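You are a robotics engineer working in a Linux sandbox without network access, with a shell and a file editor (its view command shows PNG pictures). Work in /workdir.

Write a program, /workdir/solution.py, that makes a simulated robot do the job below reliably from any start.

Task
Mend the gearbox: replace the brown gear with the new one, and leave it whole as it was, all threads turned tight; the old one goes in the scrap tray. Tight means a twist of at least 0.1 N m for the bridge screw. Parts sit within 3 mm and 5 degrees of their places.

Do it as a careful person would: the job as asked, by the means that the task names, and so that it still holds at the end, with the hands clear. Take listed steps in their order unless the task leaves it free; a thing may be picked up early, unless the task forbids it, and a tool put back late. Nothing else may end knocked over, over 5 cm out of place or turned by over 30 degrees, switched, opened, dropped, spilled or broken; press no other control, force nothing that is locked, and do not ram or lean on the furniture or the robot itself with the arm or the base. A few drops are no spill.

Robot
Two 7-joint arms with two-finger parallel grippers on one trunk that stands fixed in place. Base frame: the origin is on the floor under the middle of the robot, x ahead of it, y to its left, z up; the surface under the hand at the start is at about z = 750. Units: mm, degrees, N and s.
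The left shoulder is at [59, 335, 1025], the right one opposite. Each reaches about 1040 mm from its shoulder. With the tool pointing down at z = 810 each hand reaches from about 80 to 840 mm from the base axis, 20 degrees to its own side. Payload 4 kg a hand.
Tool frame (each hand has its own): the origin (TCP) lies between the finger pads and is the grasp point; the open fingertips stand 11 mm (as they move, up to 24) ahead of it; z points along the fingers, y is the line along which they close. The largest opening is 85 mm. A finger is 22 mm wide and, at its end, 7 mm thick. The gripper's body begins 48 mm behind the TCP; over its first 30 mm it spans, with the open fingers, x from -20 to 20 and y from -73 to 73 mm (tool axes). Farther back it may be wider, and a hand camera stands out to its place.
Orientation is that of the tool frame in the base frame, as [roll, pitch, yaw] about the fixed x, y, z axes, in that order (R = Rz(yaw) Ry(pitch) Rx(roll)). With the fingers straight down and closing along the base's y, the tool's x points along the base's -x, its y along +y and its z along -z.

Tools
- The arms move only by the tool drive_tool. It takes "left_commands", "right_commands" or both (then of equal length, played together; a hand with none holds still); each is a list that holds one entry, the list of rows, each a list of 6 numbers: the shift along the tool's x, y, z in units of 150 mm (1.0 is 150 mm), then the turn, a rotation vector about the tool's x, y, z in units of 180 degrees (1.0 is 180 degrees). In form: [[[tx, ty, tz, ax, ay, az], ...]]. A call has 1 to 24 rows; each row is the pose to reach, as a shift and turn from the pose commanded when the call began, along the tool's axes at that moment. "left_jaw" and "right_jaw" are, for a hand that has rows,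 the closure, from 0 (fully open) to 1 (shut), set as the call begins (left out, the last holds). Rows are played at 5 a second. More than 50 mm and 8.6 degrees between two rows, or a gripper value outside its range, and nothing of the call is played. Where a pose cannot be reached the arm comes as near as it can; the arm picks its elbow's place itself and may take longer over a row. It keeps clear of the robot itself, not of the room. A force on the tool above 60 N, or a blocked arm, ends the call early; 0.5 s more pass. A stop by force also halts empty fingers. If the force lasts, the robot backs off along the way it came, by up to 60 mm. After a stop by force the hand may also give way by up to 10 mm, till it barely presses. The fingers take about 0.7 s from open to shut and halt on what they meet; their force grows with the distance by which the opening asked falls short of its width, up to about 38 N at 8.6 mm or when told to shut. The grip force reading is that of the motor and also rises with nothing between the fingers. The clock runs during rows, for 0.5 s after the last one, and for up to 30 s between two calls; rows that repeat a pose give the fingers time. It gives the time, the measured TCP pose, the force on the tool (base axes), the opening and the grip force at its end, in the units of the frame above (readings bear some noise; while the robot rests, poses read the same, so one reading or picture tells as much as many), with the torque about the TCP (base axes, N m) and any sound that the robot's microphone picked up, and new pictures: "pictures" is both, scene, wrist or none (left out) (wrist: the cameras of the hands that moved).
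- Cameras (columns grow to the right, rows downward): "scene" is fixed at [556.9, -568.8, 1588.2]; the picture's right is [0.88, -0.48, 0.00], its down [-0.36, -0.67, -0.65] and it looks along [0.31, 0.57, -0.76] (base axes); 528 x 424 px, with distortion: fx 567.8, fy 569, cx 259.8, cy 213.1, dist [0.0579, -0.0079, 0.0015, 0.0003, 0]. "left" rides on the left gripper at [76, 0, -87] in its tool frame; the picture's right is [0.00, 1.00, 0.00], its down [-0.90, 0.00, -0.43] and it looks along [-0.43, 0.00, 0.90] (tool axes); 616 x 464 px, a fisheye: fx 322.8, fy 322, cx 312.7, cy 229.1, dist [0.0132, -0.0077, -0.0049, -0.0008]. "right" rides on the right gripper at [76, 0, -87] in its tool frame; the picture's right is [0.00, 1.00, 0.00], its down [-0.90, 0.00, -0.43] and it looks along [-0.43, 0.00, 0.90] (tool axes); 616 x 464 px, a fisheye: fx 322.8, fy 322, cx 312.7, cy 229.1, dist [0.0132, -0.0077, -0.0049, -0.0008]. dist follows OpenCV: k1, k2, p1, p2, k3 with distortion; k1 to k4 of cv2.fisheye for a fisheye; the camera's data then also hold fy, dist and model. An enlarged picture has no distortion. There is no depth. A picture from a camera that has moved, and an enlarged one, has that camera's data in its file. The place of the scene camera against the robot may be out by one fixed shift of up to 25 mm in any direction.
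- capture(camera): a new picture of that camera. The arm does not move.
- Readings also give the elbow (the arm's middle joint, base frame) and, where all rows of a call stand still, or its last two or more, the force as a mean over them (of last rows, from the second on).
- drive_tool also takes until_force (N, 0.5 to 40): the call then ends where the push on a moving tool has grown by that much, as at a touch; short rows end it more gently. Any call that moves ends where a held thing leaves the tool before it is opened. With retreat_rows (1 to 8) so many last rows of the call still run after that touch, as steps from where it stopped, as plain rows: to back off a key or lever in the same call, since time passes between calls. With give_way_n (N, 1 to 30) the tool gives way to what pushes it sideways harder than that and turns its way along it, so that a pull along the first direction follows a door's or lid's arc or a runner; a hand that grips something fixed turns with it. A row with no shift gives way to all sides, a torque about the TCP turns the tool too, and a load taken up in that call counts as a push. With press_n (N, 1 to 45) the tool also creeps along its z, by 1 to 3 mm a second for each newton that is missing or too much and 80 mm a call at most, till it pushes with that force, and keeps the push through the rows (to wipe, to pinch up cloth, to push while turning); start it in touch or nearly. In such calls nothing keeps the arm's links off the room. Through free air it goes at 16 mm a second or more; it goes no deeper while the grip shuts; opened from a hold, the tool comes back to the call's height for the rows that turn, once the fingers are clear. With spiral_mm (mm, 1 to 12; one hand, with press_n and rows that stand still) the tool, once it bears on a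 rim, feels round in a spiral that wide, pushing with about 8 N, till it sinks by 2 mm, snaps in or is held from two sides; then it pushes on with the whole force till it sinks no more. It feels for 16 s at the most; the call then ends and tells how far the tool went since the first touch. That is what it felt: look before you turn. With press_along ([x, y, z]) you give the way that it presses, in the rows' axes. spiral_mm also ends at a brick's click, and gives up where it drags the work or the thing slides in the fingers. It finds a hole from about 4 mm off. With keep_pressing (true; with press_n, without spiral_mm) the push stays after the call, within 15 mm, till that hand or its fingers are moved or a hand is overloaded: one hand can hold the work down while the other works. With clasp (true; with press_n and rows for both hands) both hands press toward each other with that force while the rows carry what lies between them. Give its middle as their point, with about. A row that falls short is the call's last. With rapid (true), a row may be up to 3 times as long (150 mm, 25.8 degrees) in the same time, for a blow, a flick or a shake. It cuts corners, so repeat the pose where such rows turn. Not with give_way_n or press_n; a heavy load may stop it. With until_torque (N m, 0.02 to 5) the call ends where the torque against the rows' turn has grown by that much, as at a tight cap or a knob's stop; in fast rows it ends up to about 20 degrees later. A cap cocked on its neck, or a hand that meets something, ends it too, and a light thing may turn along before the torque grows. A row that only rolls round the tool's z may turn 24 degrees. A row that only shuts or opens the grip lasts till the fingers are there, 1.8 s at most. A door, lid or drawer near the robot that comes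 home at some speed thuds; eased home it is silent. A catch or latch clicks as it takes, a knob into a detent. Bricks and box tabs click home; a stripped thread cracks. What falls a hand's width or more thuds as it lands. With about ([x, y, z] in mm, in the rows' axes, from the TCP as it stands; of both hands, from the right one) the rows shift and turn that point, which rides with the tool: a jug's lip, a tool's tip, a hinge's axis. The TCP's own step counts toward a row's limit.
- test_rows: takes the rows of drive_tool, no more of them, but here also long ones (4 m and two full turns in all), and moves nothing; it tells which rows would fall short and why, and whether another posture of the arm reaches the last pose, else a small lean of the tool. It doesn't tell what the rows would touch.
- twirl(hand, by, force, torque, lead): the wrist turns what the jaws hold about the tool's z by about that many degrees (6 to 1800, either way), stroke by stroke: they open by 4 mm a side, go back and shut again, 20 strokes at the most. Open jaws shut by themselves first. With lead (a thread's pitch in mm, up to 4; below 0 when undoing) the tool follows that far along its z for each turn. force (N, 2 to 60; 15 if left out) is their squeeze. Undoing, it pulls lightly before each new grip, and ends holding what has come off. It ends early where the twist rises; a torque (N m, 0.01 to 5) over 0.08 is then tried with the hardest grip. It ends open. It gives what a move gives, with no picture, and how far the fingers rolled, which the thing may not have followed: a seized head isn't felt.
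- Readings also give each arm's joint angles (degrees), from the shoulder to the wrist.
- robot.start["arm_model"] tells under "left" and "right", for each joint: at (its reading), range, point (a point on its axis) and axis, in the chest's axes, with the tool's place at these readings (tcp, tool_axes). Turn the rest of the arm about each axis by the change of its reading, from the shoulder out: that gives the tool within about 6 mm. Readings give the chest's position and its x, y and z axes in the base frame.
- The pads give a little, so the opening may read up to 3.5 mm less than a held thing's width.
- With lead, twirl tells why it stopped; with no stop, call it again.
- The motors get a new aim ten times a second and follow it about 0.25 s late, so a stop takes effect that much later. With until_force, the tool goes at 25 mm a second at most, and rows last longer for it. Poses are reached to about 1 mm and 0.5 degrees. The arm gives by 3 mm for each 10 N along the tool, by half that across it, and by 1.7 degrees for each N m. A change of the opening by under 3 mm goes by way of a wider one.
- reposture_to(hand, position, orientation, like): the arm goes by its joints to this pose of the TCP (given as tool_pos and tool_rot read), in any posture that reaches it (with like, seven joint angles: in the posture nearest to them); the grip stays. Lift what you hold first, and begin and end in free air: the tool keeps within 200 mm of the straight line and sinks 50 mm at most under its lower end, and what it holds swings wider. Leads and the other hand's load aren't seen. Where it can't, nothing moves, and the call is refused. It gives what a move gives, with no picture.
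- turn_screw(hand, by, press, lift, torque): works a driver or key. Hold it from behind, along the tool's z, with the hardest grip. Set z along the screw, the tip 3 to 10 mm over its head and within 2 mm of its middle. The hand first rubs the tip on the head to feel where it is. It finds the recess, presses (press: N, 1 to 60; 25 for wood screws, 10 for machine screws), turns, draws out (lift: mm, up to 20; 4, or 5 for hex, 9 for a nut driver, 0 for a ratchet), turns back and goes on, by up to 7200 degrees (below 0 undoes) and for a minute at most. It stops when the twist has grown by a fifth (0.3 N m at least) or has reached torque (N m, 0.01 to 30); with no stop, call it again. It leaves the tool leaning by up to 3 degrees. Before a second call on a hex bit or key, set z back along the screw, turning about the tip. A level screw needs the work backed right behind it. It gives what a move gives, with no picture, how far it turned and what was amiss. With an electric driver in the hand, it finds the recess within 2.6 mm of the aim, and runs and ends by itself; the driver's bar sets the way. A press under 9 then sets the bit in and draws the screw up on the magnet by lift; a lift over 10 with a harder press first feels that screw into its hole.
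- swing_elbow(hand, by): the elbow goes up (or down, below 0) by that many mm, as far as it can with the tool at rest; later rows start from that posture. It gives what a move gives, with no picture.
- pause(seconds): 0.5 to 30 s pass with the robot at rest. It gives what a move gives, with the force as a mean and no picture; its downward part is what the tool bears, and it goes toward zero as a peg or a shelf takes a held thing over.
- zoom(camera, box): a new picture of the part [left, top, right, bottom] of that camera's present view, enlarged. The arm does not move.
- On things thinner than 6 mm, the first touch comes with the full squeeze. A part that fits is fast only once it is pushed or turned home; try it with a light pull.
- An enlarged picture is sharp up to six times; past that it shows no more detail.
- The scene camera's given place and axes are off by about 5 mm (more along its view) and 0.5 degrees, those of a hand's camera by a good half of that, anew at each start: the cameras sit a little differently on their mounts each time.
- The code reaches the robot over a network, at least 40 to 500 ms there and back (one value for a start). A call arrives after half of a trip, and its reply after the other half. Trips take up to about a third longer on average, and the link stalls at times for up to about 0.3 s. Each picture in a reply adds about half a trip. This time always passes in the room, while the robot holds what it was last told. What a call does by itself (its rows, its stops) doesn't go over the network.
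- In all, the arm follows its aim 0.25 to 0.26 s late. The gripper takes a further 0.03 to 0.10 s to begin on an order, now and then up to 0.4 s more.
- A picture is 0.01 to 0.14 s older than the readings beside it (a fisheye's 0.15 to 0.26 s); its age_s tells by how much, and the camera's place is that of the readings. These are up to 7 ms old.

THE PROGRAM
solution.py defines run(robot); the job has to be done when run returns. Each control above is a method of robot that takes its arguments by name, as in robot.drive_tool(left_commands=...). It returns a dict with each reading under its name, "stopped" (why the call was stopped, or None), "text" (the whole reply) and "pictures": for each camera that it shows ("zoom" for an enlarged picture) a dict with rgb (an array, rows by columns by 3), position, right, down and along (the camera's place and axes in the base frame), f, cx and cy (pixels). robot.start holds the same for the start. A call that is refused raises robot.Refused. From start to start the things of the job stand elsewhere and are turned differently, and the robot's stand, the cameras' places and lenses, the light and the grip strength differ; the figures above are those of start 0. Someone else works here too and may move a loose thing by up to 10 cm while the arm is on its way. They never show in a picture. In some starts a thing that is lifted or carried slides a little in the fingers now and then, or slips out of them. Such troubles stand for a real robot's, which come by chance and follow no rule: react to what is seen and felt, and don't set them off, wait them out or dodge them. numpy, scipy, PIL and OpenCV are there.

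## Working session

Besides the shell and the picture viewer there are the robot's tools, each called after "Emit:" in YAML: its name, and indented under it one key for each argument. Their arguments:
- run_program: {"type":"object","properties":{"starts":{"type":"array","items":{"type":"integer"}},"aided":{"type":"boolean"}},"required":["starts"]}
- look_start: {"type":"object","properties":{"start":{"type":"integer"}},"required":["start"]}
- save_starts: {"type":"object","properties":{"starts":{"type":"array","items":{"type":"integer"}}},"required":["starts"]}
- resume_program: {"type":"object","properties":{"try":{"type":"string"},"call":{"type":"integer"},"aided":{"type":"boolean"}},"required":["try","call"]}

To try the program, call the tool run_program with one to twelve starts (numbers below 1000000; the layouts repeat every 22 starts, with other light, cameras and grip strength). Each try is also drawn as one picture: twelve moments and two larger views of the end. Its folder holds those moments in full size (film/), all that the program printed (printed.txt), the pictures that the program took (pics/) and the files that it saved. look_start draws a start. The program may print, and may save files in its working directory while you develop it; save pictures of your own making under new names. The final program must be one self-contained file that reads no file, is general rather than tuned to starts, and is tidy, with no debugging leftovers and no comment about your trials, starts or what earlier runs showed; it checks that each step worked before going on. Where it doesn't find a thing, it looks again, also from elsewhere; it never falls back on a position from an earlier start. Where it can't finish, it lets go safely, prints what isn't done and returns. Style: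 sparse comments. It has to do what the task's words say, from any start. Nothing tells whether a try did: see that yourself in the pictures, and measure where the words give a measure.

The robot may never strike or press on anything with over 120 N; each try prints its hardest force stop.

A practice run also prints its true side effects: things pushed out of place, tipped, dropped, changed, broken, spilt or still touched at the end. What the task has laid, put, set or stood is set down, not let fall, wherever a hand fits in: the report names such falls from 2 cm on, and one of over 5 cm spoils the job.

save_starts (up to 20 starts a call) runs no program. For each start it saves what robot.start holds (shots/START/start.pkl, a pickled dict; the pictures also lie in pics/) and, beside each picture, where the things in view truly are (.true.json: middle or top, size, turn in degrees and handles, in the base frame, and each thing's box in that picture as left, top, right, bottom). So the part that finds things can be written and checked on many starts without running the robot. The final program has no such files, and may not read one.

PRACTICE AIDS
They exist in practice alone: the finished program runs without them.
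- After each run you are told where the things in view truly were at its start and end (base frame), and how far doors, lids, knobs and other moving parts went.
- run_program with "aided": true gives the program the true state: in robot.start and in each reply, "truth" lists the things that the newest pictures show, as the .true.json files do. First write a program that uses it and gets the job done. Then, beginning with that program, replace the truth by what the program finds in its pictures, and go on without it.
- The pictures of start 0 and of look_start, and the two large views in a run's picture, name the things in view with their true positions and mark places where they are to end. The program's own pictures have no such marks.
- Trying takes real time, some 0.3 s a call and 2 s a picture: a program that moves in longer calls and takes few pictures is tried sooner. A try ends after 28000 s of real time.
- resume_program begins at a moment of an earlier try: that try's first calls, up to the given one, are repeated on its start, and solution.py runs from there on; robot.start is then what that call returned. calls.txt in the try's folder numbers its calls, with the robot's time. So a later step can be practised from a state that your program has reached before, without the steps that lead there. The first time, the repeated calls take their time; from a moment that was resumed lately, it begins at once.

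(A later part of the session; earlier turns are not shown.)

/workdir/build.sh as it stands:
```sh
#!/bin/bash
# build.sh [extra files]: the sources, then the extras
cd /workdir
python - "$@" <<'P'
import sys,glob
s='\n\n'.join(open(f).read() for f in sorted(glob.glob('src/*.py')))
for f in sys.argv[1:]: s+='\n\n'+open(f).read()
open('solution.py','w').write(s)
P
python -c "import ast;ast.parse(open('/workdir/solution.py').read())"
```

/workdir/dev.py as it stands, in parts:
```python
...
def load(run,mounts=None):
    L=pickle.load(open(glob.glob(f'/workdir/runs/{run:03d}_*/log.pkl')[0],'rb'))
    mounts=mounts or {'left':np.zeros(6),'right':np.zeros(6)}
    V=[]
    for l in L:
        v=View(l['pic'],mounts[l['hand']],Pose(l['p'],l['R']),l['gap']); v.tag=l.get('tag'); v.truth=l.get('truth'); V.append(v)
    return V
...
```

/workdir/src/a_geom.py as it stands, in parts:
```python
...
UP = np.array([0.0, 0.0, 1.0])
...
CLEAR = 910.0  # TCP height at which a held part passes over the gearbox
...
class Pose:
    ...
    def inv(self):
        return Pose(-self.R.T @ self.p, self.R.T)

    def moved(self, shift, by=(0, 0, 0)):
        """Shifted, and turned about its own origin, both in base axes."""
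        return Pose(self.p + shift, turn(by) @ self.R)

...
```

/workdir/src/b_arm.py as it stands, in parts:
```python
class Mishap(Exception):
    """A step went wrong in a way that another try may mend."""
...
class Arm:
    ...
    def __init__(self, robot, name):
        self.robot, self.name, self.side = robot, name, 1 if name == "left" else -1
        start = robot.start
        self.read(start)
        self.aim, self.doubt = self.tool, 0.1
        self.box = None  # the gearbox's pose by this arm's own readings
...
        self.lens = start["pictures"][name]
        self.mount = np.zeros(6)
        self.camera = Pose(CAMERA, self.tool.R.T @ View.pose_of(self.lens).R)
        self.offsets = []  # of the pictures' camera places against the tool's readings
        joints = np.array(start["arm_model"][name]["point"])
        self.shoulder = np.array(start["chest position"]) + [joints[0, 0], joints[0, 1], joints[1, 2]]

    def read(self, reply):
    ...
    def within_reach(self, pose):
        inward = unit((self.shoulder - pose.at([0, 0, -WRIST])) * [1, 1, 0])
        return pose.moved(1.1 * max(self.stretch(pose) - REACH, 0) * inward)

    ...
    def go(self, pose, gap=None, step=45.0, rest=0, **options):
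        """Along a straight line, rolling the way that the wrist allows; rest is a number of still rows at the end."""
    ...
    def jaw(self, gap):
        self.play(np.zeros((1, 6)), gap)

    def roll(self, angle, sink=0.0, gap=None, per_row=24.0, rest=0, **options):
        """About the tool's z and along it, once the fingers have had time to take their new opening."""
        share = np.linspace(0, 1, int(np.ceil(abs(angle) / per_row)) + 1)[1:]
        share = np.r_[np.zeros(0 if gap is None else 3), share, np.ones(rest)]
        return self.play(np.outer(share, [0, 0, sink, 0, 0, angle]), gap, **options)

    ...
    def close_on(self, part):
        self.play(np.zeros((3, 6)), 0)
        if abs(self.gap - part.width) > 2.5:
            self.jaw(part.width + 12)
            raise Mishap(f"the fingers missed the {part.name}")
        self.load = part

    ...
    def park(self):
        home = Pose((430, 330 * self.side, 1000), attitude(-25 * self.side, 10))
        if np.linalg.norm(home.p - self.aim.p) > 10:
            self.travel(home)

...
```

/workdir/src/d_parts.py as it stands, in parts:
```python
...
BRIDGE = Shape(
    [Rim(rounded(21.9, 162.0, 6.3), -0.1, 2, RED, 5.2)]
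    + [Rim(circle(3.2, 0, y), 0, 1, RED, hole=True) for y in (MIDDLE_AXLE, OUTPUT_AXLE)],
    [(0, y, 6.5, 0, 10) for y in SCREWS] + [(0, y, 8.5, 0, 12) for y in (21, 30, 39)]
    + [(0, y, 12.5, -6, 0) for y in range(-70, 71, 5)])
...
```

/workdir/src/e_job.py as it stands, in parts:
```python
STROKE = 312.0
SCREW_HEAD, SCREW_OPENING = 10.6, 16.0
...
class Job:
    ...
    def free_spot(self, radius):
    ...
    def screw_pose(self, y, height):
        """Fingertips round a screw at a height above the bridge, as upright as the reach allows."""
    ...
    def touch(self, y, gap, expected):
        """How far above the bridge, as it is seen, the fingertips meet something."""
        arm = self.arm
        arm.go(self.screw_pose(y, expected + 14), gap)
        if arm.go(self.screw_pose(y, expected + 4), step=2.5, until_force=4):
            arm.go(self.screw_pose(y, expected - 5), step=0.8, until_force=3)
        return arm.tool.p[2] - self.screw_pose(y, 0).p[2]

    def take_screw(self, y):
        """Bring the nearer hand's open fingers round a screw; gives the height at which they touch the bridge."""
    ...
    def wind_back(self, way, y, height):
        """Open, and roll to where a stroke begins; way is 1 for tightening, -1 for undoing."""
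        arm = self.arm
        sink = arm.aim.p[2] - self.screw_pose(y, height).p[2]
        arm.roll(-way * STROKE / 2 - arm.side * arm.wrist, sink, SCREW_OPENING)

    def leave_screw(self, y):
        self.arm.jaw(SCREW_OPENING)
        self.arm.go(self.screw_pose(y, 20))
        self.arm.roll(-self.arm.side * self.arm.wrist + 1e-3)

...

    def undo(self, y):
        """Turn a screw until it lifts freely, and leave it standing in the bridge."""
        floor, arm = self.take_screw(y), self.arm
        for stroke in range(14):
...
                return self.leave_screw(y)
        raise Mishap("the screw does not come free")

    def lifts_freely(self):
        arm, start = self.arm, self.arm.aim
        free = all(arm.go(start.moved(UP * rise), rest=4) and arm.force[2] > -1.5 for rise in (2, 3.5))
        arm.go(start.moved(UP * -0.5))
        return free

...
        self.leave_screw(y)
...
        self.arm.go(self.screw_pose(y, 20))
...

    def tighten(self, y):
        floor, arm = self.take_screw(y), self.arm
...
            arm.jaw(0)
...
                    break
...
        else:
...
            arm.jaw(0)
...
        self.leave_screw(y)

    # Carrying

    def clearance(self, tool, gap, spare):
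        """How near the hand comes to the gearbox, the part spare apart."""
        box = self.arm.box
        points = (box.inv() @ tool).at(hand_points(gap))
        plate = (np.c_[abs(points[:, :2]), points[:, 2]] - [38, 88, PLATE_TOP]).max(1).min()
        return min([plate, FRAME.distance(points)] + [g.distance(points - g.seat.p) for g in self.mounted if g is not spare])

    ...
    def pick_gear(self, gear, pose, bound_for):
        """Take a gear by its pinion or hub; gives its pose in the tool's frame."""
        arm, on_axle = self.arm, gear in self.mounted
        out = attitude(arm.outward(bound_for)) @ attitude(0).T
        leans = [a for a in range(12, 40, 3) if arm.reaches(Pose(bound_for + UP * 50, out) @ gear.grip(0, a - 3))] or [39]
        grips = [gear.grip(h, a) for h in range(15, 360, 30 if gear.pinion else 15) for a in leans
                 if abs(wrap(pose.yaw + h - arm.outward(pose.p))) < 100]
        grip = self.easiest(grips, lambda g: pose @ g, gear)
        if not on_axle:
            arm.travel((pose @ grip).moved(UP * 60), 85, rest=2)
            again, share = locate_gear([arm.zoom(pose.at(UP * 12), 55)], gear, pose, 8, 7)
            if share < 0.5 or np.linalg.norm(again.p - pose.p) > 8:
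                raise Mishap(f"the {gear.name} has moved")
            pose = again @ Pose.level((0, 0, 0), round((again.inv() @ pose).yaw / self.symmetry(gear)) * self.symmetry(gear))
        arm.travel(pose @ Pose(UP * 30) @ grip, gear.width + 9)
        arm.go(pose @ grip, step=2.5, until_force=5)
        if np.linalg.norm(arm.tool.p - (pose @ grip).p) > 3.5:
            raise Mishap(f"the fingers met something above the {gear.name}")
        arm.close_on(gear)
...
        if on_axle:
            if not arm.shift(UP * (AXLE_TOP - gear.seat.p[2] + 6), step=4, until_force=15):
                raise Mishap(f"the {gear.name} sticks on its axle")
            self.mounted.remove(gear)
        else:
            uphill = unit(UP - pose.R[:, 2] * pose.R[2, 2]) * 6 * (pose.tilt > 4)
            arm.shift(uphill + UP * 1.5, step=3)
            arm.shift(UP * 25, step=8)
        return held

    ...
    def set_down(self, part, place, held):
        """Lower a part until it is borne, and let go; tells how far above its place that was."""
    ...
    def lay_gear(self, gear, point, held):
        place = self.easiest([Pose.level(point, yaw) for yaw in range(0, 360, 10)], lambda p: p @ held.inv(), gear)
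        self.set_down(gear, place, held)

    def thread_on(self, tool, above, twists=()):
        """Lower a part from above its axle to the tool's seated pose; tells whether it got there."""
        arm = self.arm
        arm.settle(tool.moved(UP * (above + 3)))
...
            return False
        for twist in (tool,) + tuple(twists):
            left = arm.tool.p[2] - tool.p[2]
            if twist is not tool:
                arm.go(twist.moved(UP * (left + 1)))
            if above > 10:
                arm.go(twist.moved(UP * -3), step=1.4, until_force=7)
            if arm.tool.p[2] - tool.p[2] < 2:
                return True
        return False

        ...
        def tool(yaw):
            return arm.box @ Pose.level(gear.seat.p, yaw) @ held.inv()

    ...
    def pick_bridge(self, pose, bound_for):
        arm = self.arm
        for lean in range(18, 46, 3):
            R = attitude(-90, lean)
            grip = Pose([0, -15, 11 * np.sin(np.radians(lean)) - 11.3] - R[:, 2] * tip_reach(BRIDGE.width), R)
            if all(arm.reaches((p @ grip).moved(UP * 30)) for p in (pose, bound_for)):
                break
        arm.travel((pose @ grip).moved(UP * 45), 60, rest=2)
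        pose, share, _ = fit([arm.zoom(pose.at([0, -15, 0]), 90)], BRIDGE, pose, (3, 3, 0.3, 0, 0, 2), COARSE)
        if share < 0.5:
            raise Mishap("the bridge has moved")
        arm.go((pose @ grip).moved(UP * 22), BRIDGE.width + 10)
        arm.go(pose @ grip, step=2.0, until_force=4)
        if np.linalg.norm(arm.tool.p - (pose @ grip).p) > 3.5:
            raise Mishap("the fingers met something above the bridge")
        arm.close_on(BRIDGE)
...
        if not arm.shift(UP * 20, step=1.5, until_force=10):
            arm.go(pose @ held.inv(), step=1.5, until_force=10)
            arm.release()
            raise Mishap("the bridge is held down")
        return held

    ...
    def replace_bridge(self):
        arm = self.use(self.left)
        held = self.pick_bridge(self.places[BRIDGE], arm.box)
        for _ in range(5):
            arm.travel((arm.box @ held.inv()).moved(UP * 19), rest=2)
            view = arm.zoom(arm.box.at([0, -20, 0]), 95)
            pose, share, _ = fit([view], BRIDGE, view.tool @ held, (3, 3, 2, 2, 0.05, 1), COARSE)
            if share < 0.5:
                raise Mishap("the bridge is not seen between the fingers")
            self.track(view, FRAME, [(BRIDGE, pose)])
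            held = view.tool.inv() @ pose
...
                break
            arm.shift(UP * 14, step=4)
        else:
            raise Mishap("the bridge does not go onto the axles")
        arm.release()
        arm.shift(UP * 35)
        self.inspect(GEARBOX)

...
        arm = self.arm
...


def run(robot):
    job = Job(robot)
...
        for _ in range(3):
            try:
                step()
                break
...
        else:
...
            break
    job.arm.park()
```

Emit:
run_program:
  starts: [8,17]
  aided: true

```text
start 8: the program ran to its end; ended at 212 s after 157 calls; force stops 0; side effects: none; picture: runs/013_start8/film.png
truly, at the start (base frame, mm): new gear middle [706.0, -166.0, 773.0], turned 171.0 degrees; blue output gear middle [646.0, -6.0, 832.0], turned 3.0 degrees; red bearing bridge middle [646.0, 28.0, 852.0], turned -90.0 degrees; bridge screw middle [646.0, 100.0, 844.0], turned -90.0 degrees; bridge screw middle [646.0, -44.0, 844.0], turned -90.0 degrees; brown gear middle [646.0, 32.0, 827.0], turned 84.0 degrees; drive scrap top [640.0, 292.0, 762.0], turned -90.0 degrees; yellow cross screwdriver middle [572.0, -160.0, 773.0], turned -90.0 degrees; gearbox frame middle [646.0, 28.0, 803.0], turned -90.0 degrees; repair board middle [620.0, 30.0, 759.0], turned -90.0 degrees; ball bearing middle [785.0, -150.0, 753.0], turned -90.0 degrees; green idler wheel middle [800.0, -210.0, 756.0], turned -90.0 degrees; scrap tray middle [640.0, 292.0, 770.0], turned -90.0 degrees; parts scale tare button middle [789.0, -65.0, 769.0], slid to -0.0 (shut 0.0, open 2.0)
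truly, at the end (base frame, mm): new gear middle [706.0, -166.0, 773.0], turned 171.0 degrees; blue output gear middle [645.0, -6.0, 832.0], turned 3.0 degrees; red bearing bridge middle [646.0, 28.0, 852.0], turned -90.0 degrees; bridge screw middle [646.0, 100.0, 844.0], turned -90.0 degrees; bridge screw middle [646.0, -44.0, 844.0], turned -103.0 degrees; brown gear middle [645.0, 32.0, 827.0], turned 84.0 degrees; drive scrap top [640.0, 292.0, 762.0], turned -90.0 degrees; scrap tray middle [640.0, 292.0, 770.0], turned -90.0 degrees; yellow cross screwdriver middle [572.0, -160.0, 773.0], turned -90.0 degrees; gearbox frame middle [646.0, 28.0, 803.0], turned -90.0 degrees; repair board middle [620.0, 30.0, 759.0], turned -90.0 degrees; thumb nut middle [800.0, 410.0, 764.0], turned -63.0 degrees
truly, parts that move: parts scale tare button slides from 0 (shut) to 2 (open) mm: -0 at the start, -0 to -0 on the way, -0 at the end; tight bore of the green idler wheel slides from 0 (shut) to 5 (open) mm: 0 at the start, 0 to 0 on the way, 0 at the end

start 17: the program ran to its end; ended at 218 s after 157 calls; force stops 0; side effects: none; picture: runs/013_start17/film.png
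truly, at the start (base frame, mm): new gear middle [744.0, -274.0, 773.0], turned 32.0 degrees; blue output gear middle [696.0, -156.0, 832.0], turned 3.0 degrees; red bearing bridge middle [696.0, -122.0, 852.0], turned -90.0 degrees; bridge screw middle [696.0, -50.0, 844.0], turned -90.0 degrees; bridge screw middle [696.0, -194.0, 844.0], turned -90.0 degrees; brown gear middle [696.0, -118.0, 827.0], turned 84.0 degrees; drive scrap top [690.0, 142.0, 762.0], turned -90.0 degrees; scrap tray middle [690.0, 142.0, 770.0], turned -90.0 degrees; yellow cross screwdriver middle [622.0, -310.0, 773.0], turned -90.0 degrees; gearbox frame middle [696.0, -122.0, 803.0], turned -90.0 degrees; repair board middle [670.0, -120.0, 759.0], turned -90.0 degrees
truly, at the end (base frame, mm): new gear middle [744.0, -274.0, 773.0], turned 32.0 degrees; blue output gear middle [695.0, -156.0, 832.0], turned 3.0 degrees; red bearing bridge middle [696.0, -122.0, 852.0], turned -90.0 degrees; bridge screw middle [696.0, -50.0, 844.0], turned -90.0 degrees; bridge screw middle [696.0, -194.0, 844.0], turned -113.0 degrees; brown gear middle [695.0, -118.0, 827.0], turned 83.0 degrees; drive scrap top [690.0, 142.0, 762.0], turned -90.0 degrees; yellow cross screwdriver middle [622.0, -310.0, 773.0], turned -90.0 degrees; scrap tray middle [690.0, 142.0, 770.0], turned -90.0 degrees; repair board middle [670.0, -120.0, 759.0], turned -90.0 degrees; gearbox frame middle [696.0, -122.0, 803.0], turned -90.0 degrees
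truly, parts that move: parts scale tare button slides from 0 (shut) to 2 (open) mm: -0 at the start, -0 to -0 on the way, -0 at the end; tight bore of the green idler wheel slides from 0 (shut) to 5 (open) mm: 0 at the start, 0 to 0 on the way, 0 at the end
```

```bash
cd /workdir && for s in 8 17; do echo == $s; grep PEEK runs/013_start$s/log.txt; done
```

```text
== 8
PEEK twist -6 thr 0.05 stopped False after -6.2 [-84.0]
PEEK twist -6 thr 0.08 stopped False after -6.1 [-78.0]
PEEK twist -6 thr 0.11 stopped False after -6.2 [-73.0]
PEEK twist -6 thr 0.14 stopped False after -5.7 [-68.0]
PEEK undone [-28.0]
PEEK twist 72 thr 0.04 stopped True after 62.5 [-86.0]
PEEK twist 24 thr 0.06 stopped True after 6.1 [-92.0]
PEEK twist 24 thr 0.08 stopped True after 22.5 [-95.0]
PEEK twist 24 thr 0.1 stopped False after 23.7 [-95.0]
PEEK twist 24 thr 0.12 stopped False after 23.8 [-96.0]
PEEK twist 24 thr 0.14 stopped False after 24.2 [-97.0]
PEEK twist 24 thr 0.16 stopped False after 24.1 [-97.0]
PEEK twist 24 thr 0.18 stopped False after 23.8 [-98.0]
PEEK twist 24 thr 0.2 stopped False after 24.0 [-99.0]
PEEK twist 24 thr 0.23 stopped False after 23.8 [-99.0]
PEEK twist 24 thr 0.26 stopped False after 24.2 [-100.0]
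PEEK twist 24 thr 0.3 stopped False after 24.3 [-101.0]
PEEK twist 24 thr 0.35 stopped False after 23.8 [-102.0]
PEEK twist 24 thr 0.4 stopped False after 24.1 [-102.0]
PEEK twist 72 thr 0.12 stopped False after 72.1 [-103.0]
PEEK twist 72 thr 0.16 stopped False after 71.8 [-103.0]
PEEK twist 72 thr 0.2 stopped False after 72.4 [-103.0]
PEEK twist 72 thr 0.26 stopped False after 72.2 [-103.0]
== 17
PEEK twist -6 thr 0.05 stopped False after -6.0 [-84.0]
PEEK twist -6 thr 0.08 stopped False after -5.9 [-79.0]
PEEK twist -6 thr 0.11 stopped False after -5.9 [-74.0]
PEEK twist -6 thr 0.14 stopped False after -5.8 [-68.0]
PEEK undone [-28.0]
PEEK twist 72 thr 0.04 stopped True after 40.5 [-69.0]
PEEK twist 24 thr 0.06 stopped False after 23.7 [-92.0]
PEEK twist 24 thr 0.08 stopped True after 6.1 [-95.0]
PEEK twist 24 thr 0.1 stopped True after 16.2 [-97.0]
PEEK twist 24 thr 0.12 stopped True after 20.1 [-100.0]
PEEK twist 24 thr 0.14 stopped True after 23.0 [-103.0]
PEEK twist 24 thr 0.16 stopped False after 24.2 [-104.0]
PEEK twist 24 thr 0.18 stopped False after 23.9 [-105.0]
PEEK twist 24 thr 0.2 stopped False after 24.0 [-106.0]
PEEK twist 24 thr 0.23 stopped False after 23.8 [-107.0]
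PEEK twist 24 thr 0.26 stopped False after 24.2 [-108.0]
PEEK twist 24 thr 0.3 stopped False after 23.9 [-109.0]
PEEK twist 24 thr 0.35 stopped False after 23.9 [-110.0]
PEEK twist 24 thr 0.4 stopped False after 23.9 [-112.0]
PEEK twist 72 thr 0.12 stopped True after 1.1 [-112.0]
PEEK twist 72 thr 0.16 stopped True after 4.3 [-112.0]
PEEK twist 72 thr 0.2 stopped False after 72.3 [-113.0]
PEEK twist 72 thr 0.26 stopped False after 72.2 [-113.0]
```

```bash
cd /workdir && python - <<'E'
p='src/e_job.py'; s=open(p).read()
a=s.index("    def check_head(self):"); b=s.index("    # Carrying")
s=s[:a]+'''    def on_head(self):
        return abs(self.arm.gap - SCREW_HEAD) < 2

    def undo(self, y):
        """Turn a screw until it lifts freely, and leave it standing in the bridge."""
        floor, arm = self.take_screw(y), self.arm
        for stroke in range(14):
            self.wind_back(-1, y, floor + min(0.2 + 0.3 * stroke, 1.0))
            arm.roll(-STROKE, -0.3 * min(stroke, 3), 0, until_torque=1)
            if stroke >= 6 and self.on_head() and self.lifts_freely():
                return self.leave_screw(y)
        raise Mishap("the screw does not come free")

    def lifts_freely(self):
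        arm, start = self.arm, self.arm.aim
        free = all(arm.go(start.moved(UP * rise), rest=4) and arm.force[2] > -1.5 for rise in (2, 3.5))
        arm.go(start.moved(UP * -0.5))
        return free

    def head_height(self, y, floor):
        self.leave_screw(y)
        height = self.touch(y, 0, floor + 4) - floor
        self.arm.go(self.screw_pose(y, 20))
        return height

    def tighten(self, y):
        floor, arm = self.take_screw(y), self.arm
        for stroke in range(16):
            self.wind_back(1, y, floor + np.clip(2.7 - 0.4 * stroke, 0.5, 1.5))
            arm.jaw(0)
            if not arm.roll(STROKE, 0.9 if stroke < 5 else 0.3, until_torque=0.07) and stroke >= 5:
                if self.head_height(y, floor) < 4.7:
                    break
                arm.go(self.screw_pose(y, 14), SCREW_OPENING)
                arm.go(self.screw_pose(y, floor + 1), step=3)
        else:
            raise Mishap("the screw does not draw home")
        arm.go(self.screw_pose(y, 14), SCREW_OPENING)
        for torque in (0.08, 0.1, 0.12, 0.14, 0.14, 0.16):
            arm.go(self.screw_pose(y, floor + 0.3), SCREW_OPENING, step=3, rest=2)
            arm.jaw(0)
            arm.roll(36, per_row=1.5, until_torque=torque)
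            arm.roll(-20, 0, SCREW_OPENING)
        self.leave_screw(y)

'''+s[b:]
s=s.replace("""        arm.close_on(gear)
        held = arm.tool.inv() @ pose
""","""        arm.close_on(gear)
        held = arm.held = arm.tool.inv() @ pose
""").replace("""        arm.close_on(BRIDGE)
        held = arm.tool.inv() @ pose
""","""        arm.close_on(BRIDGE)
        held = arm.held = arm.tool.inv() @ pose
""")
s=s.replace("if self.thread_on(arm.box @ held.inv(), 6):","if self.thread_on(arm.box @ held.inv(), 8):")
s=s.replace("max(above - 7, -3)), step=1.0","(above - 7 if above > 10 else -2)), step=1.0").replace("tool.moved(UP * max(above","tool.moved(UP * (above")
s=s[:s.index("def run(robot):")].rstrip()+'''

    def recover(self):
        """Get clear of the work with empty fingers."""
        arm = self.arm
        if arm.load is None:
            arm.jaw(min(arm.gap + 6, 85))
        arm.go(arm.within_reach(arm.aim.moved(UP * max(CLEAR - arm.aim.p[2], 1))), step=8, until_force=20)
        if arm.load is BRIDGE:
            self.set_down(BRIDGE, self.places[BRIDGE], arm.held)
        elif arm.load is not None:
            self.lay_gear(arm.load, self.free_spot(arm.load.radius), arm.held)


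def run(robot):
    job = Job(robot)
    steps = job.steps()
    for i, (name, step) in enumerate(steps):
        for _ in range(3):
            try:
                step()
                break
            except Mishap as trouble:
                print(f"Could not {name}: {trouble}")
                job.recover()
        else:
            print("Not done: " + "; ".join(name for name, _ in steps[i:]))
            break
    job.arm.park()
'''
open(p,'w').write(s)
p='src/b_arm.py'; s=open(p).read()
s=s.replace("        self.load = None  # the part in the fingers\n","        self.load = self.held = None  # the part in the fingers, and its pose in the tool's frame\n")
open(p,'w').write(s)
E
grep -n "above - 7" src/e_job.py; ./build.sh devhook.py
```

```text
280:        if not arm.go(tool.moved(UP * (above - 7 if above > 10 else -2)), step=1.0, until_force=7) and arm.tool.p[2] - tool.p[2] > above - 3:
```

Emit:
run_program:
  starts: [0,1,2,3,5,6,9,11,13,14]

```text
start 0: the program ran to its end; ended at 830 s after 321 calls; force stops 0; side effects: none; picture: runs/014_start0/film.png
truly, at the start (base frame, mm): new gear middle [728.0, -194.0, 772.0], turned 78.0 degrees; blue output gear middle [646.0, -56.0, 832.0], turned 3.0 degrees; red bearing bridge middle [646.0, -22.0, 852.0], turned -90.0 degrees; bridge screw middle [646.0, 50.0, 844.0], turned -90.0 degrees; bridge screw middle [646.0, -94.0, 844.0], turned -90.0 degrees; brown gear middle [646.0, -18.0, 827.0], turned 84.0 degrees; drive scrap top [640.0, 242.0, 762.0], turned -90.0 degrees; yellow cross screwdriver middle [572.0, -210.0, 773.0], turned -90.0 degrees; scrap tray middle [640.0, 242.0, 770.0], turned -90.0 degrees; gearbox frame middle [646.0, -22.0, 803.0], turned -90.0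 degrees; repair board middle [620.0, -20.0, 759.0], turned -90.0 degrees; ball bearing middle [785.0, -200.0, 753.0], turned -90.0 degrees; tight bore of the green idler wheel middle [800.0, -260.0, 758.0], slid to 0.0 (shut 0.0, open 5.0); green idler wheel middle [800.0, -260.0, 756.0], turned -90.0 degrees; parts scale tare button middle [789.0, -115.0, 769.0], slid to -0.0 (shut 0.0, open 2.0)
truly, at the end (base frame, mm): new gear middle [645.0, -18.0, 827.0], turned 135.0 degrees; blue output gear middle [645.0, -56.0, 832.0], turned -7.0 degrees; red bearing bridge middle [645.0, -22.0, 852.0], turned -90.0 degrees; bridge screw middle [646.0, 50.0, 844.0], turned -63.0 degrees; bridge screw middle [645.0, -94.0, 844.0], turned -94.0 degrees; brown gear middle [640.0, 241.0, 777.0], turned 130.0 degrees; drive scrap top [640.0, 242.0, 762.0], turned -90.0 degrees; yellow cross screwdriver middle [572.0, -210.0, 773.0], turned -90.0 degrees; scrap tray middle [640.0, 242.0, 770.0], turned -90.0 degrees; thumb nut middle [800.0, 360.0, 764.0], turned -63.0 degrees; repair board middle [620.0, -20.0, 759.0], turned -90.0 degrees; gearbox frame middle [645.0, -22.0, 803.0], turned -90.0 degrees; clamp plate middle [800.0, 360.0, 762.0], turned -63.0 degrees; tight bore of the green idler wheel middle [800.0, -260.0, 758.0], slid to 0.0 (shut 0.0, open 5.0)
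truly, parts that move: tight bore of the green idler wheel slides from 0 (shut) to 5 (open) mm: 0 at the start, 0 to 0 on the way, 0 at the end; parts scale tare button slides from 0 (shut) to 2 (open) mm: -0 at the start, -0 to -0 on the way, -0 at the end
0: 24s; 1: 108s; 2: 122s; 3: 30s; 4: 32s; 5: 33s; 6: 48s; 7: 45s; 8: 35s; 9: 168s; 10: 180s;

start 1: the program ran to its end; ended at 843 s after 324 calls; force stops 0; side effects: none; picture: runs/014_start1/film.png
truly, at the start (base frame, mm): new gear middle [735.0, -248.0, 770.0], turned 31.0 degrees; blue output gear middle [646.0, -56.0, 832.0], turned 3.0 degrees; red bearing bridge middle [646.0, -22.0, 852.0], turned -90.0 degrees; bridge screw middle [646.0, 50.0, 844.0], turned -90.0 degrees; bridge screw middle [646.0, -94.0, 844.0], turned -90.0 degrees; brown gear middle [646.0, -18.0, 827.0], turned 84.0 degrees; drive scrap top [640.0, 242.0, 762.0], turned -90.0 degrees; scrap tray middle [640.0, 242.0, 770.0], turned -90.0 degrees; yellow cross screwdriver middle [572.0, -210.0, 773.0], turned -90.0 degrees; gearbox frame middle [646.0, -22.0, 803.0], turned -90.0 degrees; repair board middle [620.0, -20.0, 759.0], turned -90.0 degrees
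truly, at the end (base frame, mm): new gear middle [646.0, -17.0, 827.0], turned 83.0 degrees; blue output gear middle [646.0, -55.0, 832.0], turned 3.0 degrees; red bearing bridge middle [646.0, -22.0, 852.0], turned -90.0 degrees; bridge screw middle [647.0, 50.0, 844.0], turned -72.0 degrees; bridge screw middle [646.0, -94.0, 844.0], turned -95.0 degrees; brown gear middle [640.0, 242.0, 777.0], turned 130.0 degrees; drive scrap top [640.0, 242.0, 762.0], turned -90.0 degrees; yellow cross screwdriver middle [572.0, -210.0, 773.0], turned -90.0 degrees; scrap tray middle [640.0, 242.0, 770.0], turned -90.0 degrees; repair board middle [620.0, -20.0, 759.0], turned -90.0 degrees; thumb nut middle [800.0, 360.0, 764.0], turned -63.0 degrees; gearbox frame middle [646.0, -22.0, 803.0], turned -90.0 degrees; clamp plate middle [800.0, 360.0, 762.0], turned -63.0 degrees; tight bore of the green idler wheel middle [800.0, -260.0, 758.0], slid to 0.0 (shut 0.0, open 5.0); green idler wheel middle [800.0, -260.0, 756.0], turned -90.0 degrees
truly, parts that move: parts scale tare button slides from 0 (shut) to 2 (open) mm: -0 at the start, -0 to -0 on the way, -0 at the end; tight bore of the green idler wheel slides from 0 (shut) to 5 (open) mm: 0 at the start, 0 to 0 on the way, 0 at the end
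0: 24s; 1: 105s; 2: 123s; 3: 30s; 4: 30s; 5: 30s; 6: 53s; 7: 45s; 8: 32s; 9: 179s; 10: 189s;

start 2: the program ran to its end; ended at 922 s after 404 calls; force stops 0; side effects: none; picture: runs/014_start2/film.png
truly, at the start (base frame, mm): new gear middle [749.0, -130.0, 773.0], turned -104.0 degrees; blue output gear middle [696.0, 44.0, 832.0], turned 3.0 degrees; red bearing bridge middle [696.0, 78.0, 852.0], turned -90.0 degrees; bridge screw middle [696.0, 150.0, 844.0], turned -90.0 degrees; bridge screw middle [696.0, 6.0, 844.0], turned -90.0 degrees; brown gear middle [696.0, 82.0, 827.0], turned 84.0 degrees; drive scrap top [690.0, 342.0, 762.0], turned -90.0 degrees; yellow cross screwdriver middle [622.0, -110.0, 773.0], turned -90.0 degrees; scrap tray middle [690.0, 342.0, 770.0], turned -90.0 degrees; gearbox frame middle [696.0, 78.0, 803.0], turned -90.0 degrees; repair board middle [670.0, 80.0, 759.0], turned -90.0 degrees; ball bearing middle [835.0, -100.0, 753.0], turned -90.0 degrees; green idler wheel middle [850.0, -160.0, 756.0], turned -90.0 degrees; parts scale tare button middle [839.0, -15.0, 769.0], slid to -0.0 (shut 0.0, open 2.0)
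truly, at the end (base frame, mm): new gear middle [696.0, 82.0, 827.0], turned -45.0 degrees; blue output gear middle [695.0, 44.0, 832.0], turned -20.0 degrees; red bearing bridge middle [696.0, 79.0, 852.0], turned -90.0 degrees; bridge screw middle [696.0, 150.0, 844.0], turned -67.0 degrees; bridge screw middle [695.0, 6.0, 844.0], turned -82.0 degrees; brown gear middle [691.0, 341.0, 777.0], turned 140.0 degrees; drive scrap top [690.0, 342.0, 762.0], turned -90.0 degrees; scrap tray middle [690.0, 342.0, 770.0], turned -90.0 degrees; yellow cross screwdriver middle [622.0, -110.0, 773.0], turned -90.0 degrees; gearbox frame middle [696.0, 78.0, 803.0], turned -90.0 degrees; repair board middle [670.0, 80.0, 759.0], turned -90.0 degrees
truly, parts that move: parts scale tare button slides from 0 (shut) to 2 (open) mm: -0 at the start, -0 to -0 on the way, -0 at the end; tight bore of the green idler wheel slides from 0 (shut) to 5 (open) mm: 0 at the start, 0 to 0 on the way, 0 at the end
0: 23s; 1: 127s; 2: 108s; 3: 26s; 4: 29s; 5: 28s; 6: 47s; 7: 44s; 8: 32s; 9: 196s; 10: 258s;

start 3: the program ran to its end; ended at 837 s after 342 calls; force stops 0; side effects: none; picture: runs/014_start3/film.png
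truly, at the start (base frame, mm): new gear middle [768.0, -271.0, 773.0], turned 95.0 degrees; blue output gear middle [696.0, -56.0, 832.0], turned 3.0 degrees; red bearing bridge middle [696.0, -22.0, 852.0], turned -90.0 degrees; bridge screw middle [696.0, 50.0, 844.0], turned -90.0 degrees; bridge screw middle [696.0, -94.0, 844.0], turned -90.0 degrees; brown gear middle [696.0, -18.0, 827.0], turned 84.0 degrees; drive scrap top [690.0, 242.0, 762.0], turned -90.0 degrees; yellow cross screwdriver middle [622.0, -210.0, 773.0], turned -90.0 degrees; gearbox frame middle [696.0, -22.0, 803.0], turned -90.0 degrees
truly, at the end (base frame, mm): new gear middle [695.0, -18.0, 827.0], turned 135.0 degrees; blue output gear middle [695.0, -56.0, 832.0], turned 7.0 degrees; red bearing bridge middle [695.0, -22.0, 852.0], turned -90.0 degrees; bridge screw middle [696.0, 50.0, 844.0], turned -79.0 degrees; bridge screw middle [695.0, -94.0, 844.0], turned -84.0 degrees; brown gear middle [689.0, 240.0, 777.0], turned 130.0 degrees; drive scrap top [690.0, 242.0, 762.0], turned -90.0 degrees; yellow cross screwdriver middle [622.0, -210.0, 773.0], turned -90.0 degrees; scrap tray middle [690.0, 242.0, 770.0], turned -90.0 degrees
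truly, parts that move: parts scale tare button slides from 0 (shut) to 2 (open) mm: -0 at the start, -0 to -0 on the way, -0 at the end; tight bore of the green idler wheel slides from 0 (shut) to 5 (open) mm: 0 at the start, 0 to 0 on the way, 0 at the end
0: 23s; 1: 107s; 2: 124s; 3: 28s; 4: 29s; 5: 28s; 6: 47s; 7: 43s; 8: 32s; 9: 196s; 10: 175s;

start 5: the program ran to its end; ended at 889 s after 387 calls; force stops 0; side effects: none; picture: runs/014_start5/film.png
truly, at the start (base frame, mm): new gear middle [742.0, -186.0, 773.0], turned -4.0 degrees; blue output gear middle [696.0, -6.0, 832.0], turned 3.0 degrees; red bearing bridge middle [696.0, 28.0, 852.0], turned -90.0 degrees; bridge screw middle [696.0, 100.0, 844.0], turned -90.0 degrees; bridge screw middle [696.0, -44.0, 844.0], turned -90.0 degrees; brown gear middle [696.0, 32.0, 827.0], turned 84.0 degrees; drive scrap top [690.0, 292.0, 762.0], turned -90.0 degrees; yellow cross screwdriver middle [622.0, -160.0, 773.0], turned -90.0 degrees
truly, at the end (base frame, mm): new gear middle [696.0, 33.0, 827.0], turned 45.0 degrees; blue output gear middle [696.0, -5.0, 832.0], turned 7.0 degrees; red bearing bridge middle [696.0, 29.0, 852.0], turned -90.0 degrees; bridge screw middle [696.0, 101.0, 844.0], turned -83.0 degrees; bridge screw middle [696.0, -43.0, 844.0], turned -79.0 degrees; brown gear middle [690.0, 293.0, 777.0], turned 130.0 degrees; drive scrap top [690.0, 293.0, 762.0], turned -90.0 degrees; scrap tray middle [690.0, 293.0, 770.0], turned -90.0 degrees; yellow cross screwdriver middle [622.0, -159.0, 773.0], turned -90.0 degrees; gearbox frame middle [696.0, 29.0, 803.0], turned -90.0 degrees
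truly, parts that move: parts scale tare button slides from 0 (shut) to 2 (open) mm: -0 at the start, -0 to -0 on the way, -0 at the end; tight bore of the green idler wheel slides from 0 (shut) to 5 (open) mm: 0 at the start, 0 to 0 on the way, 0 at the end
0: 23s; 1: 110s; 2: 123s; 3: 26s; 4: 31s; 5: 26s; 6: 44s; 7: 41s; 8: 29s; 9: 217s; 10: 214s;

start 6: the program ran to its end; ended at 875 s after 360 calls; force stops 0; side effects: none; picture: runs/014_start6/film.png
truly, at the start (base frame, mm): new gear middle [711.0, -251.0, 773.0], turned -68.0 degrees; blue output gear middle [646.0, -56.0, 832.0], turned 3.0 degrees; red bearing bridge middle [646.0, -22.0, 852.0], turned -90.0 degrees; bridge screw middle [646.0, -94.0, 844.0], turned -90.0 degrees; brown gear middle [646.0, -18.0, 827.0], turned 84.0 degrees; drive scrap top [640.0, 242.0, 762.0], turned -90.0 degrees; yellow cross screwdriver middle [572.0, -210.0, 773.0], turned -90.0 degrees; gearbox frame middle [646.0, -22.0, 803.0], turned -90.0 degrees; scrap tray middle [640.0, 242.0, 770.0], turned -90.0 degrees; repair board middle [620.0, -20.0, 759.0], turned -90.0 degrees
truly, at the end (base frame, mm): new gear middle [646.0, -19.0, 827.0], turned -7.0 degrees; blue output gear middle [645.0, -57.0, 832.0], turned 3.0 degrees; red bearing bridge middle [646.0, -23.0, 852.0], turned -90.0 degrees; bridge screw middle [646.0, 49.0, 844.0], turned -77.0 degrees; bridge screw middle [645.0, -95.0, 844.0], turned -90.0 degrees; brown gear middle [639.0, 241.0, 777.0], turned 130.0 degrees; drive scrap top [640.0, 242.0, 762.0], turned -90.0 degrees; yellow cross screwdriver middle [572.0, -210.0, 773.0], turned -90.0 degrees; scrap tray middle [640.0, 242.0, 770.0], turned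 -90.0 degrees; repair board middle [620.0, -20.0, 759.0], turned -90.0 degrees; thumb nut middle [800.0, 360.0, 764.0], turned -63.0 degrees; gearbox frame middle [646.0, -23.0, 803.0], turned -90.0 degrees; clamp plate middle [800.0, 360.0, 762.0], turned -63.0 degrees; tight bore of the green idler wheel middle [800.0, -260.0, 758.0], slid to 0.0 (shut 0.0, open 5.0); green idler wheel middle [800.0, -260.0, 756.0], turned -90.0 degrees
truly, parts that move: parts scale tare button slides from 0 (shut) to 2 (open) mm: -0 at the start, -0 to -0 on the way, -0 at the end; tight bore of the green idler wheel slides from 0 (shut) to 5 (open) mm: 0 at the start, 0 to 0 on the way, 0 at the end
0: 24s; 1: 106s; 2: 126s; 3: 28s; 4: 30s; 5: 31s; 6: 48s; 7: 46s; 8: 33s; 9: 186s; 10: 214s;

start 9: the program ran to its end; ended at 938 s after 415 calls; force stops 0; side effects: none; picture: runs/014_start9/film.png
truly, at the start (base frame, mm): new gear middle [791.0, -95.0, 770.0], turned 6.0 degrees; blue output gear middle [696.0, 44.0, 832.0], turned 3.0 degrees; red bearing bridge middle [696.0, 78.0, 852.0], turned -90.0 degrees; bridge screw middle [696.0, 150.0, 844.0], turned -90.0 degrees; bridge screw middle [696.0, 6.0, 844.0], turned -90.0 degrees; brown gear middle [696.0, 82.0, 827.0], turned 84.0 degrees; drive scrap top [690.0, 342.0, 762.0], turned -90.0 degrees; scrap tray middle [690.0, 342.0, 770.0], turned -90.0 degrees; yellow cross screwdriver middle [622.0, -110.0, 773.0], turned -90.0 degrees; gearbox frame middle [696.0, 78.0, 803.0], turned -90.0 degrees; repair board middle [670.0, 80.0, 759.0], turned -90.0 degrees; thumb nut middle [850.0, 460.0, 764.0], turned -63.0 degrees; clamp plate middle [850.0, 460.0, 762.0], turned -63.0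 degrees
truly, at the end (base frame, mm): new gear middle [696.0, 83.0, 827.0], turned 45.0 degrees; blue output gear middle [695.0, 45.0, 832.0], turned -7.0 degrees; red bearing bridge middle [696.0, 79.0, 852.0], turned -90.0 degrees; bridge screw middle [696.0, 151.0, 844.0], turned -79.0 degrees; bridge screw middle [696.0, 7.0, 844.0], turned -89.0 degrees; brown gear middle [691.0, 341.0, 777.0], turned 139.0 degrees; drive scrap top [690.0, 342.0, 762.0], turned -90.0 degrees; scrap tray middle [690.0, 342.0, 770.0], turned -90.0 degrees; yellow cross screwdriver middle [622.0, -110.0, 773.0], turned -90.0 degrees; gearbox frame middle [696.0, 79.0, 803.0], turned -90.0 degrees; repair board middle [670.0, 80.0, 759.0], turned -90.0 degrees
truly, parts that move: parts scale tare button slides from 0 (shut) to 2 (open) mm: -0 at the start, -0 to -0 on the way, -0 at the end; tight bore of the green idler wheel slides from 0 (shut) to 5 (open) mm: 0 at the start, 0 to 0 on the way, 0 at the end
0: 24s; 1: 128s; 2: 104s; 3: 27s; 4: 30s; 5: 29s; 6: 46s; 7: 41s; 8: 33s; 9: 269s; 10: 202s;

start 11: the program ran to its end; ended at 758 s after 321 calls; force stops 0; side effects: none; picture: runs/014_start11/film.png
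truly, at the start (base frame, mm): new gear middle [694.0, -123.0, 769.0], turned -54.0 degrees; blue output gear middle [596.0, -6.0, 832.0], turned 3.0 degrees; red bearing bridge middle [596.0, 28.0, 852.0], turned -90.0 degrees; bridge screw middle [596.0, 100.0, 844.0], turned -90.0 degrees; bridge screw middle [596.0, -44.0, 844.0], turned -90.0 degrees; brown gear middle [596.0, 32.0, 827.0], turned 84.0 degrees; drive scrap top [590.0, 292.0, 762.0], turned -90.0 degrees; yellow cross screwdriver middle [522.0, -160.0, 773.0], turned -90.0 degrees; scrap tray middle [590.0, 292.0, 770.0], turned -90.0 degrees; gearbox frame middle [596.0, 28.0, 803.0], turned -90.0 degrees; repair board middle [570.0, 30.0, 759.0], turned -90.0 degrees; parts tray middle [775.0, 215.0, 760.0], turned -90.0 degrees; parts scale tare button middle [739.0, -65.0, 769.0], slid to -0.0 (shut 0.0, open 2.0); ball bearing middle [735.0, -150.0, 753.0], turned -90.0 degrees; thumb nut middle [750.0, 410.0, 764.0], turned -63.0 degrees; clamp plate middle [750.0, 410.0, 762.0], turned -63.0 degrees
truly, at the end (base frame, mm): new gear middle [596.0, 31.0, 827.0], turned -20.0 degrees; blue output gear middle [595.0, -7.0, 832.0], turned 9.0 degrees; red bearing bridge middle [596.0, 28.0, 852.0], turned -90.0 degrees; bridge screw middle [596.0, 99.0, 844.0], turned -91.0 degrees; bridge screw middle [595.0, -45.0, 844.0], turned -96.0 degrees; brown gear middle [590.0, 292.0, 777.0], turned 130.0 degrees; drive scrap top [590.0, 292.0, 762.0], turned -90.0 degrees; scrap tray middle [590.0, 292.0, 770.0], turned -90.0 degrees; yellow cross screwdriver middle [522.0, -160.0, 773.0], turned -90.0 degrees; gearbox frame middle [596.0, 27.0, 803.0], turned -90.0 degrees; thumb nut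 middle [750.0, 410.0, 764.0], turned -63.0 degrees; clamp plate middle [750.0, 410.0, 762.0], turned -63.0 degrees; repair board middle [570.0, 30.0, 759.0], turned -90.0 degrees; tight bore of the green idler wheel middle [750.0, -210.0, 758.0], slid to 0.0 (shut 0.0, open 5.0); green idler wheel middle [750.0, -210.0, 756.0], turned -90.0 degrees; ball bearing middle [735.0, -150.0, 753.0], turned -90.0 degrees
truly, parts that move: parts scale tare button slides from 0 (shut) to 2 (open) mm: -0 at the start, -0 to -0 on the way, -0 at the end; tight bore of the green idler wheel slides from 0 (shut) to 5 (open) mm: 0 at the start, 0 to 0 on the way, 0 at the end
0: 23s; 1: 100s; 2: 113s; 3: 25s; 4: 28s; 5: 27s; 6: 42s; 7: 40s; 8: 30s; 9: 162s; 10: 164s;

start 13: the program ran to its end; ended at 989 s after 385 calls; force stops 0; side effects: none; picture: runs/014_start13/film.png
truly, at the start (base frame, mm): new gear middle [749.0, -319.0, 769.0], turned -136.0 degrees; blue output gear middle [646.0, -156.0, 832.0], turned 3.0 degrees; red bearing bridge middle [646.0, -122.0, 852.0], turned -90.0 degrees; bridge screw middle [646.0, -50.0, 844.0], turned -90.0 degrees; bridge screw middle [646.0, -194.0, 844.0], turned -90.0 degrees; brown gear middle [646.0, -118.0, 827.0], turned 84.0 degrees; drive scrap top [640.0, 142.0, 762.0], turned -90.0 degrees; yellow cross screwdriver middle [572.0, -310.0, 773.0], turned -90.0 degrees; gearbox frame middle [646.0, -122.0, 803.0], turned -90.0 degrees; repair board middle [620.0, -120.0, 759.0], turned -90.0 degrees; scrap tray middle [640.0, 142.0, 770.0], turned -90.0 degrees; parts scale tare button middle [789.0, -215.0, 769.0], slid to -0.0 (shut 0.0, open 2.0); ball bearing middle [785.0, -300.0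, 753.0], turned -90.0 degrees
truly, at the end (base frame, mm): new gear middle [646.0, -118.0, 827.0], turned -84.0 degrees; blue output gear middle [646.0, -156.0, 832.0], turned -3.0 degrees; red bearing bridge middle [646.0, -122.0, 852.0], turned -90.0 degrees; bridge screw middle [647.0, -50.0, 844.0], turned 178.0 degrees; bridge screw middle [646.0, -194.0, 844.0], turned -83.0 degrees; brown gear middle [641.0, 143.0, 777.0], turned 121.0 degrees; drive scrap top [640.0, 142.0, 762.0], turned -90.0 degrees; yellow cross screwdriver middle [572.0, -310.0, 773.0], turned -90.0 degrees; scrap tray middle [640.0, 142.0, 770.0], turned -90.0 degrees; repair board middle [620.0, -120.0, 759.0], turned -90.0 degrees; gearbox frame middle [646.0, -122.0, 803.0], turned -90.0 degrees; ball bearing middle [785.0, -300.0, 753.0], turned -90.0 degrees; parts scale tare button middle [789.0, -215.0, 769.0], slid to -0.0 (shut 0.0, open 2.0); tight bore of the green idler wheel middle [800.0, -360.0, 758.0], slid to 0.0 (shut 0.0, open 5.0); green idler wheel middle [800.0, -360.0, 756.0], turned -90.0 degrees; thumb nut middle [800.0, 260.0, 764.0], turned -63.0 degrees
truly, parts that move: parts scale tare button slides from 0 (shut) to 2 (open) mm: -0 at the start, -0 to -0 on the way, -0 at the end; tight bore of the green idler wheel slides from 0 (shut) to 5 (open) mm: 0 at the start, 0 to 0 on the way, 0 at the end
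0: 25s; 1: 111s; 2: 128s; 3: 50s; 4: 34s; 5: 31s; 6: 57s; 7: 52s; 8: 39s; 9: 195s; 10: 264s;

start 14: the program ran to its end; ended at 795 s after 327 calls; force stops 0; side effects: none; picture: runs/014_start14/film.png
truly, at the start (base frame, mm): new gear middle [738.0, -77.0, 770.0], turned -162.0 degrees; blue output gear middle [646.0, -106.0, 832.0], turned 3.0 degrees; red bearing bridge middle [646.0, -72.0, 852.0], turned -90.0 degrees; bridge screw middle [646.0, 0.0, 844.0], turned -90.0 degrees; bridge screw middle [646.0, -144.0, 844.0], turned -90.0 degrees; brown gear middle [646.0, -68.0, 827.0], turned 84.0 degrees; drive scrap top [640.0, 192.0, 762.0], turned -90.0 degrees; scrap tray middle [640.0, 192.0, 770.0], turned -90.0 degrees; gearbox frame middle [646.0, -72.0, 803.0], turned -90.0 degrees; repair board middle [620.0, -70.0, 759.0], turned -90.0 degrees; yellow cross screwdriver middle [572.0, -260.0, 773.0], turned -90.0 degrees; parts tray middle [825.0, 115.0, 760.0], turned -90.0 degrees; thumb nut middle [800.0, 310.0, 764.0], turned -63.0 degrees; clamp plate middle [800.0, 310.0, 762.0], turned -63.0 degrees
truly, at the end (base frame, mm): new gear middle [646.0, -68.0, 827.0], turned -110.0 degrees; blue output gear middle [646.0, -106.0, 832.0], turned 23.0 degrees; red bearing bridge middle [646.0, -72.0, 852.0], turned -90.0 degrees; bridge screw middle [647.0, 0.0, 844.0], turned -89.0 degrees; bridge screw middle [646.0, -144.0, 844.0], turned -95.0 degrees; brown gear middle [642.0, 191.0, 777.0], turned 120.0 degrees; drive scrap top [640.0, 192.0, 762.0], turned -90.0 degrees; yellow cross screwdriver middle [572.0, -260.0, 773.0], turned -90.0 degrees; scrap tray middle [640.0, 192.0, 770.0], turned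 -90.0 degrees; repair board middle [620.0, -70.0, 759.0], turned -90.0 degrees; gearbox frame middle [646.0, -72.0, 803.0], turned -90.0 degrees; ball bearing middle [785.0, -250.0, 753.0], turned -90.0 degrees; thumb nut middle [800.0, 310.0, 764.0], turned -63.0 degrees; tight bore of the green idler wheel middle [800.0, -310.0, 758.0], slid to 0.0 (shut 0.0, open 5.0); green idler wheel middle [800.0, -310.0, 756.0], turned -90.0 degrees; clamp plate middle [800.0, 310.0, 762.0], turned -63.0 degrees
truly, parts that move: parts scale tare button slides from 0 (shut) to 2 (open) mm: -0 at the start, -0 to -0 on the way, -0 at the end; tight bore of the green idler wheel slides from 0 (shut) to 5 (open) mm: 0 at the start, 0 to 0 on the way, 0 at the end
0: 22s; 1: 99s; 2: 120s; 3: 25s; 4: 27s; 5: 26s; 6: 42s; 7: 38s; 8: 29s; 9: 181s; 10: 182s;
```

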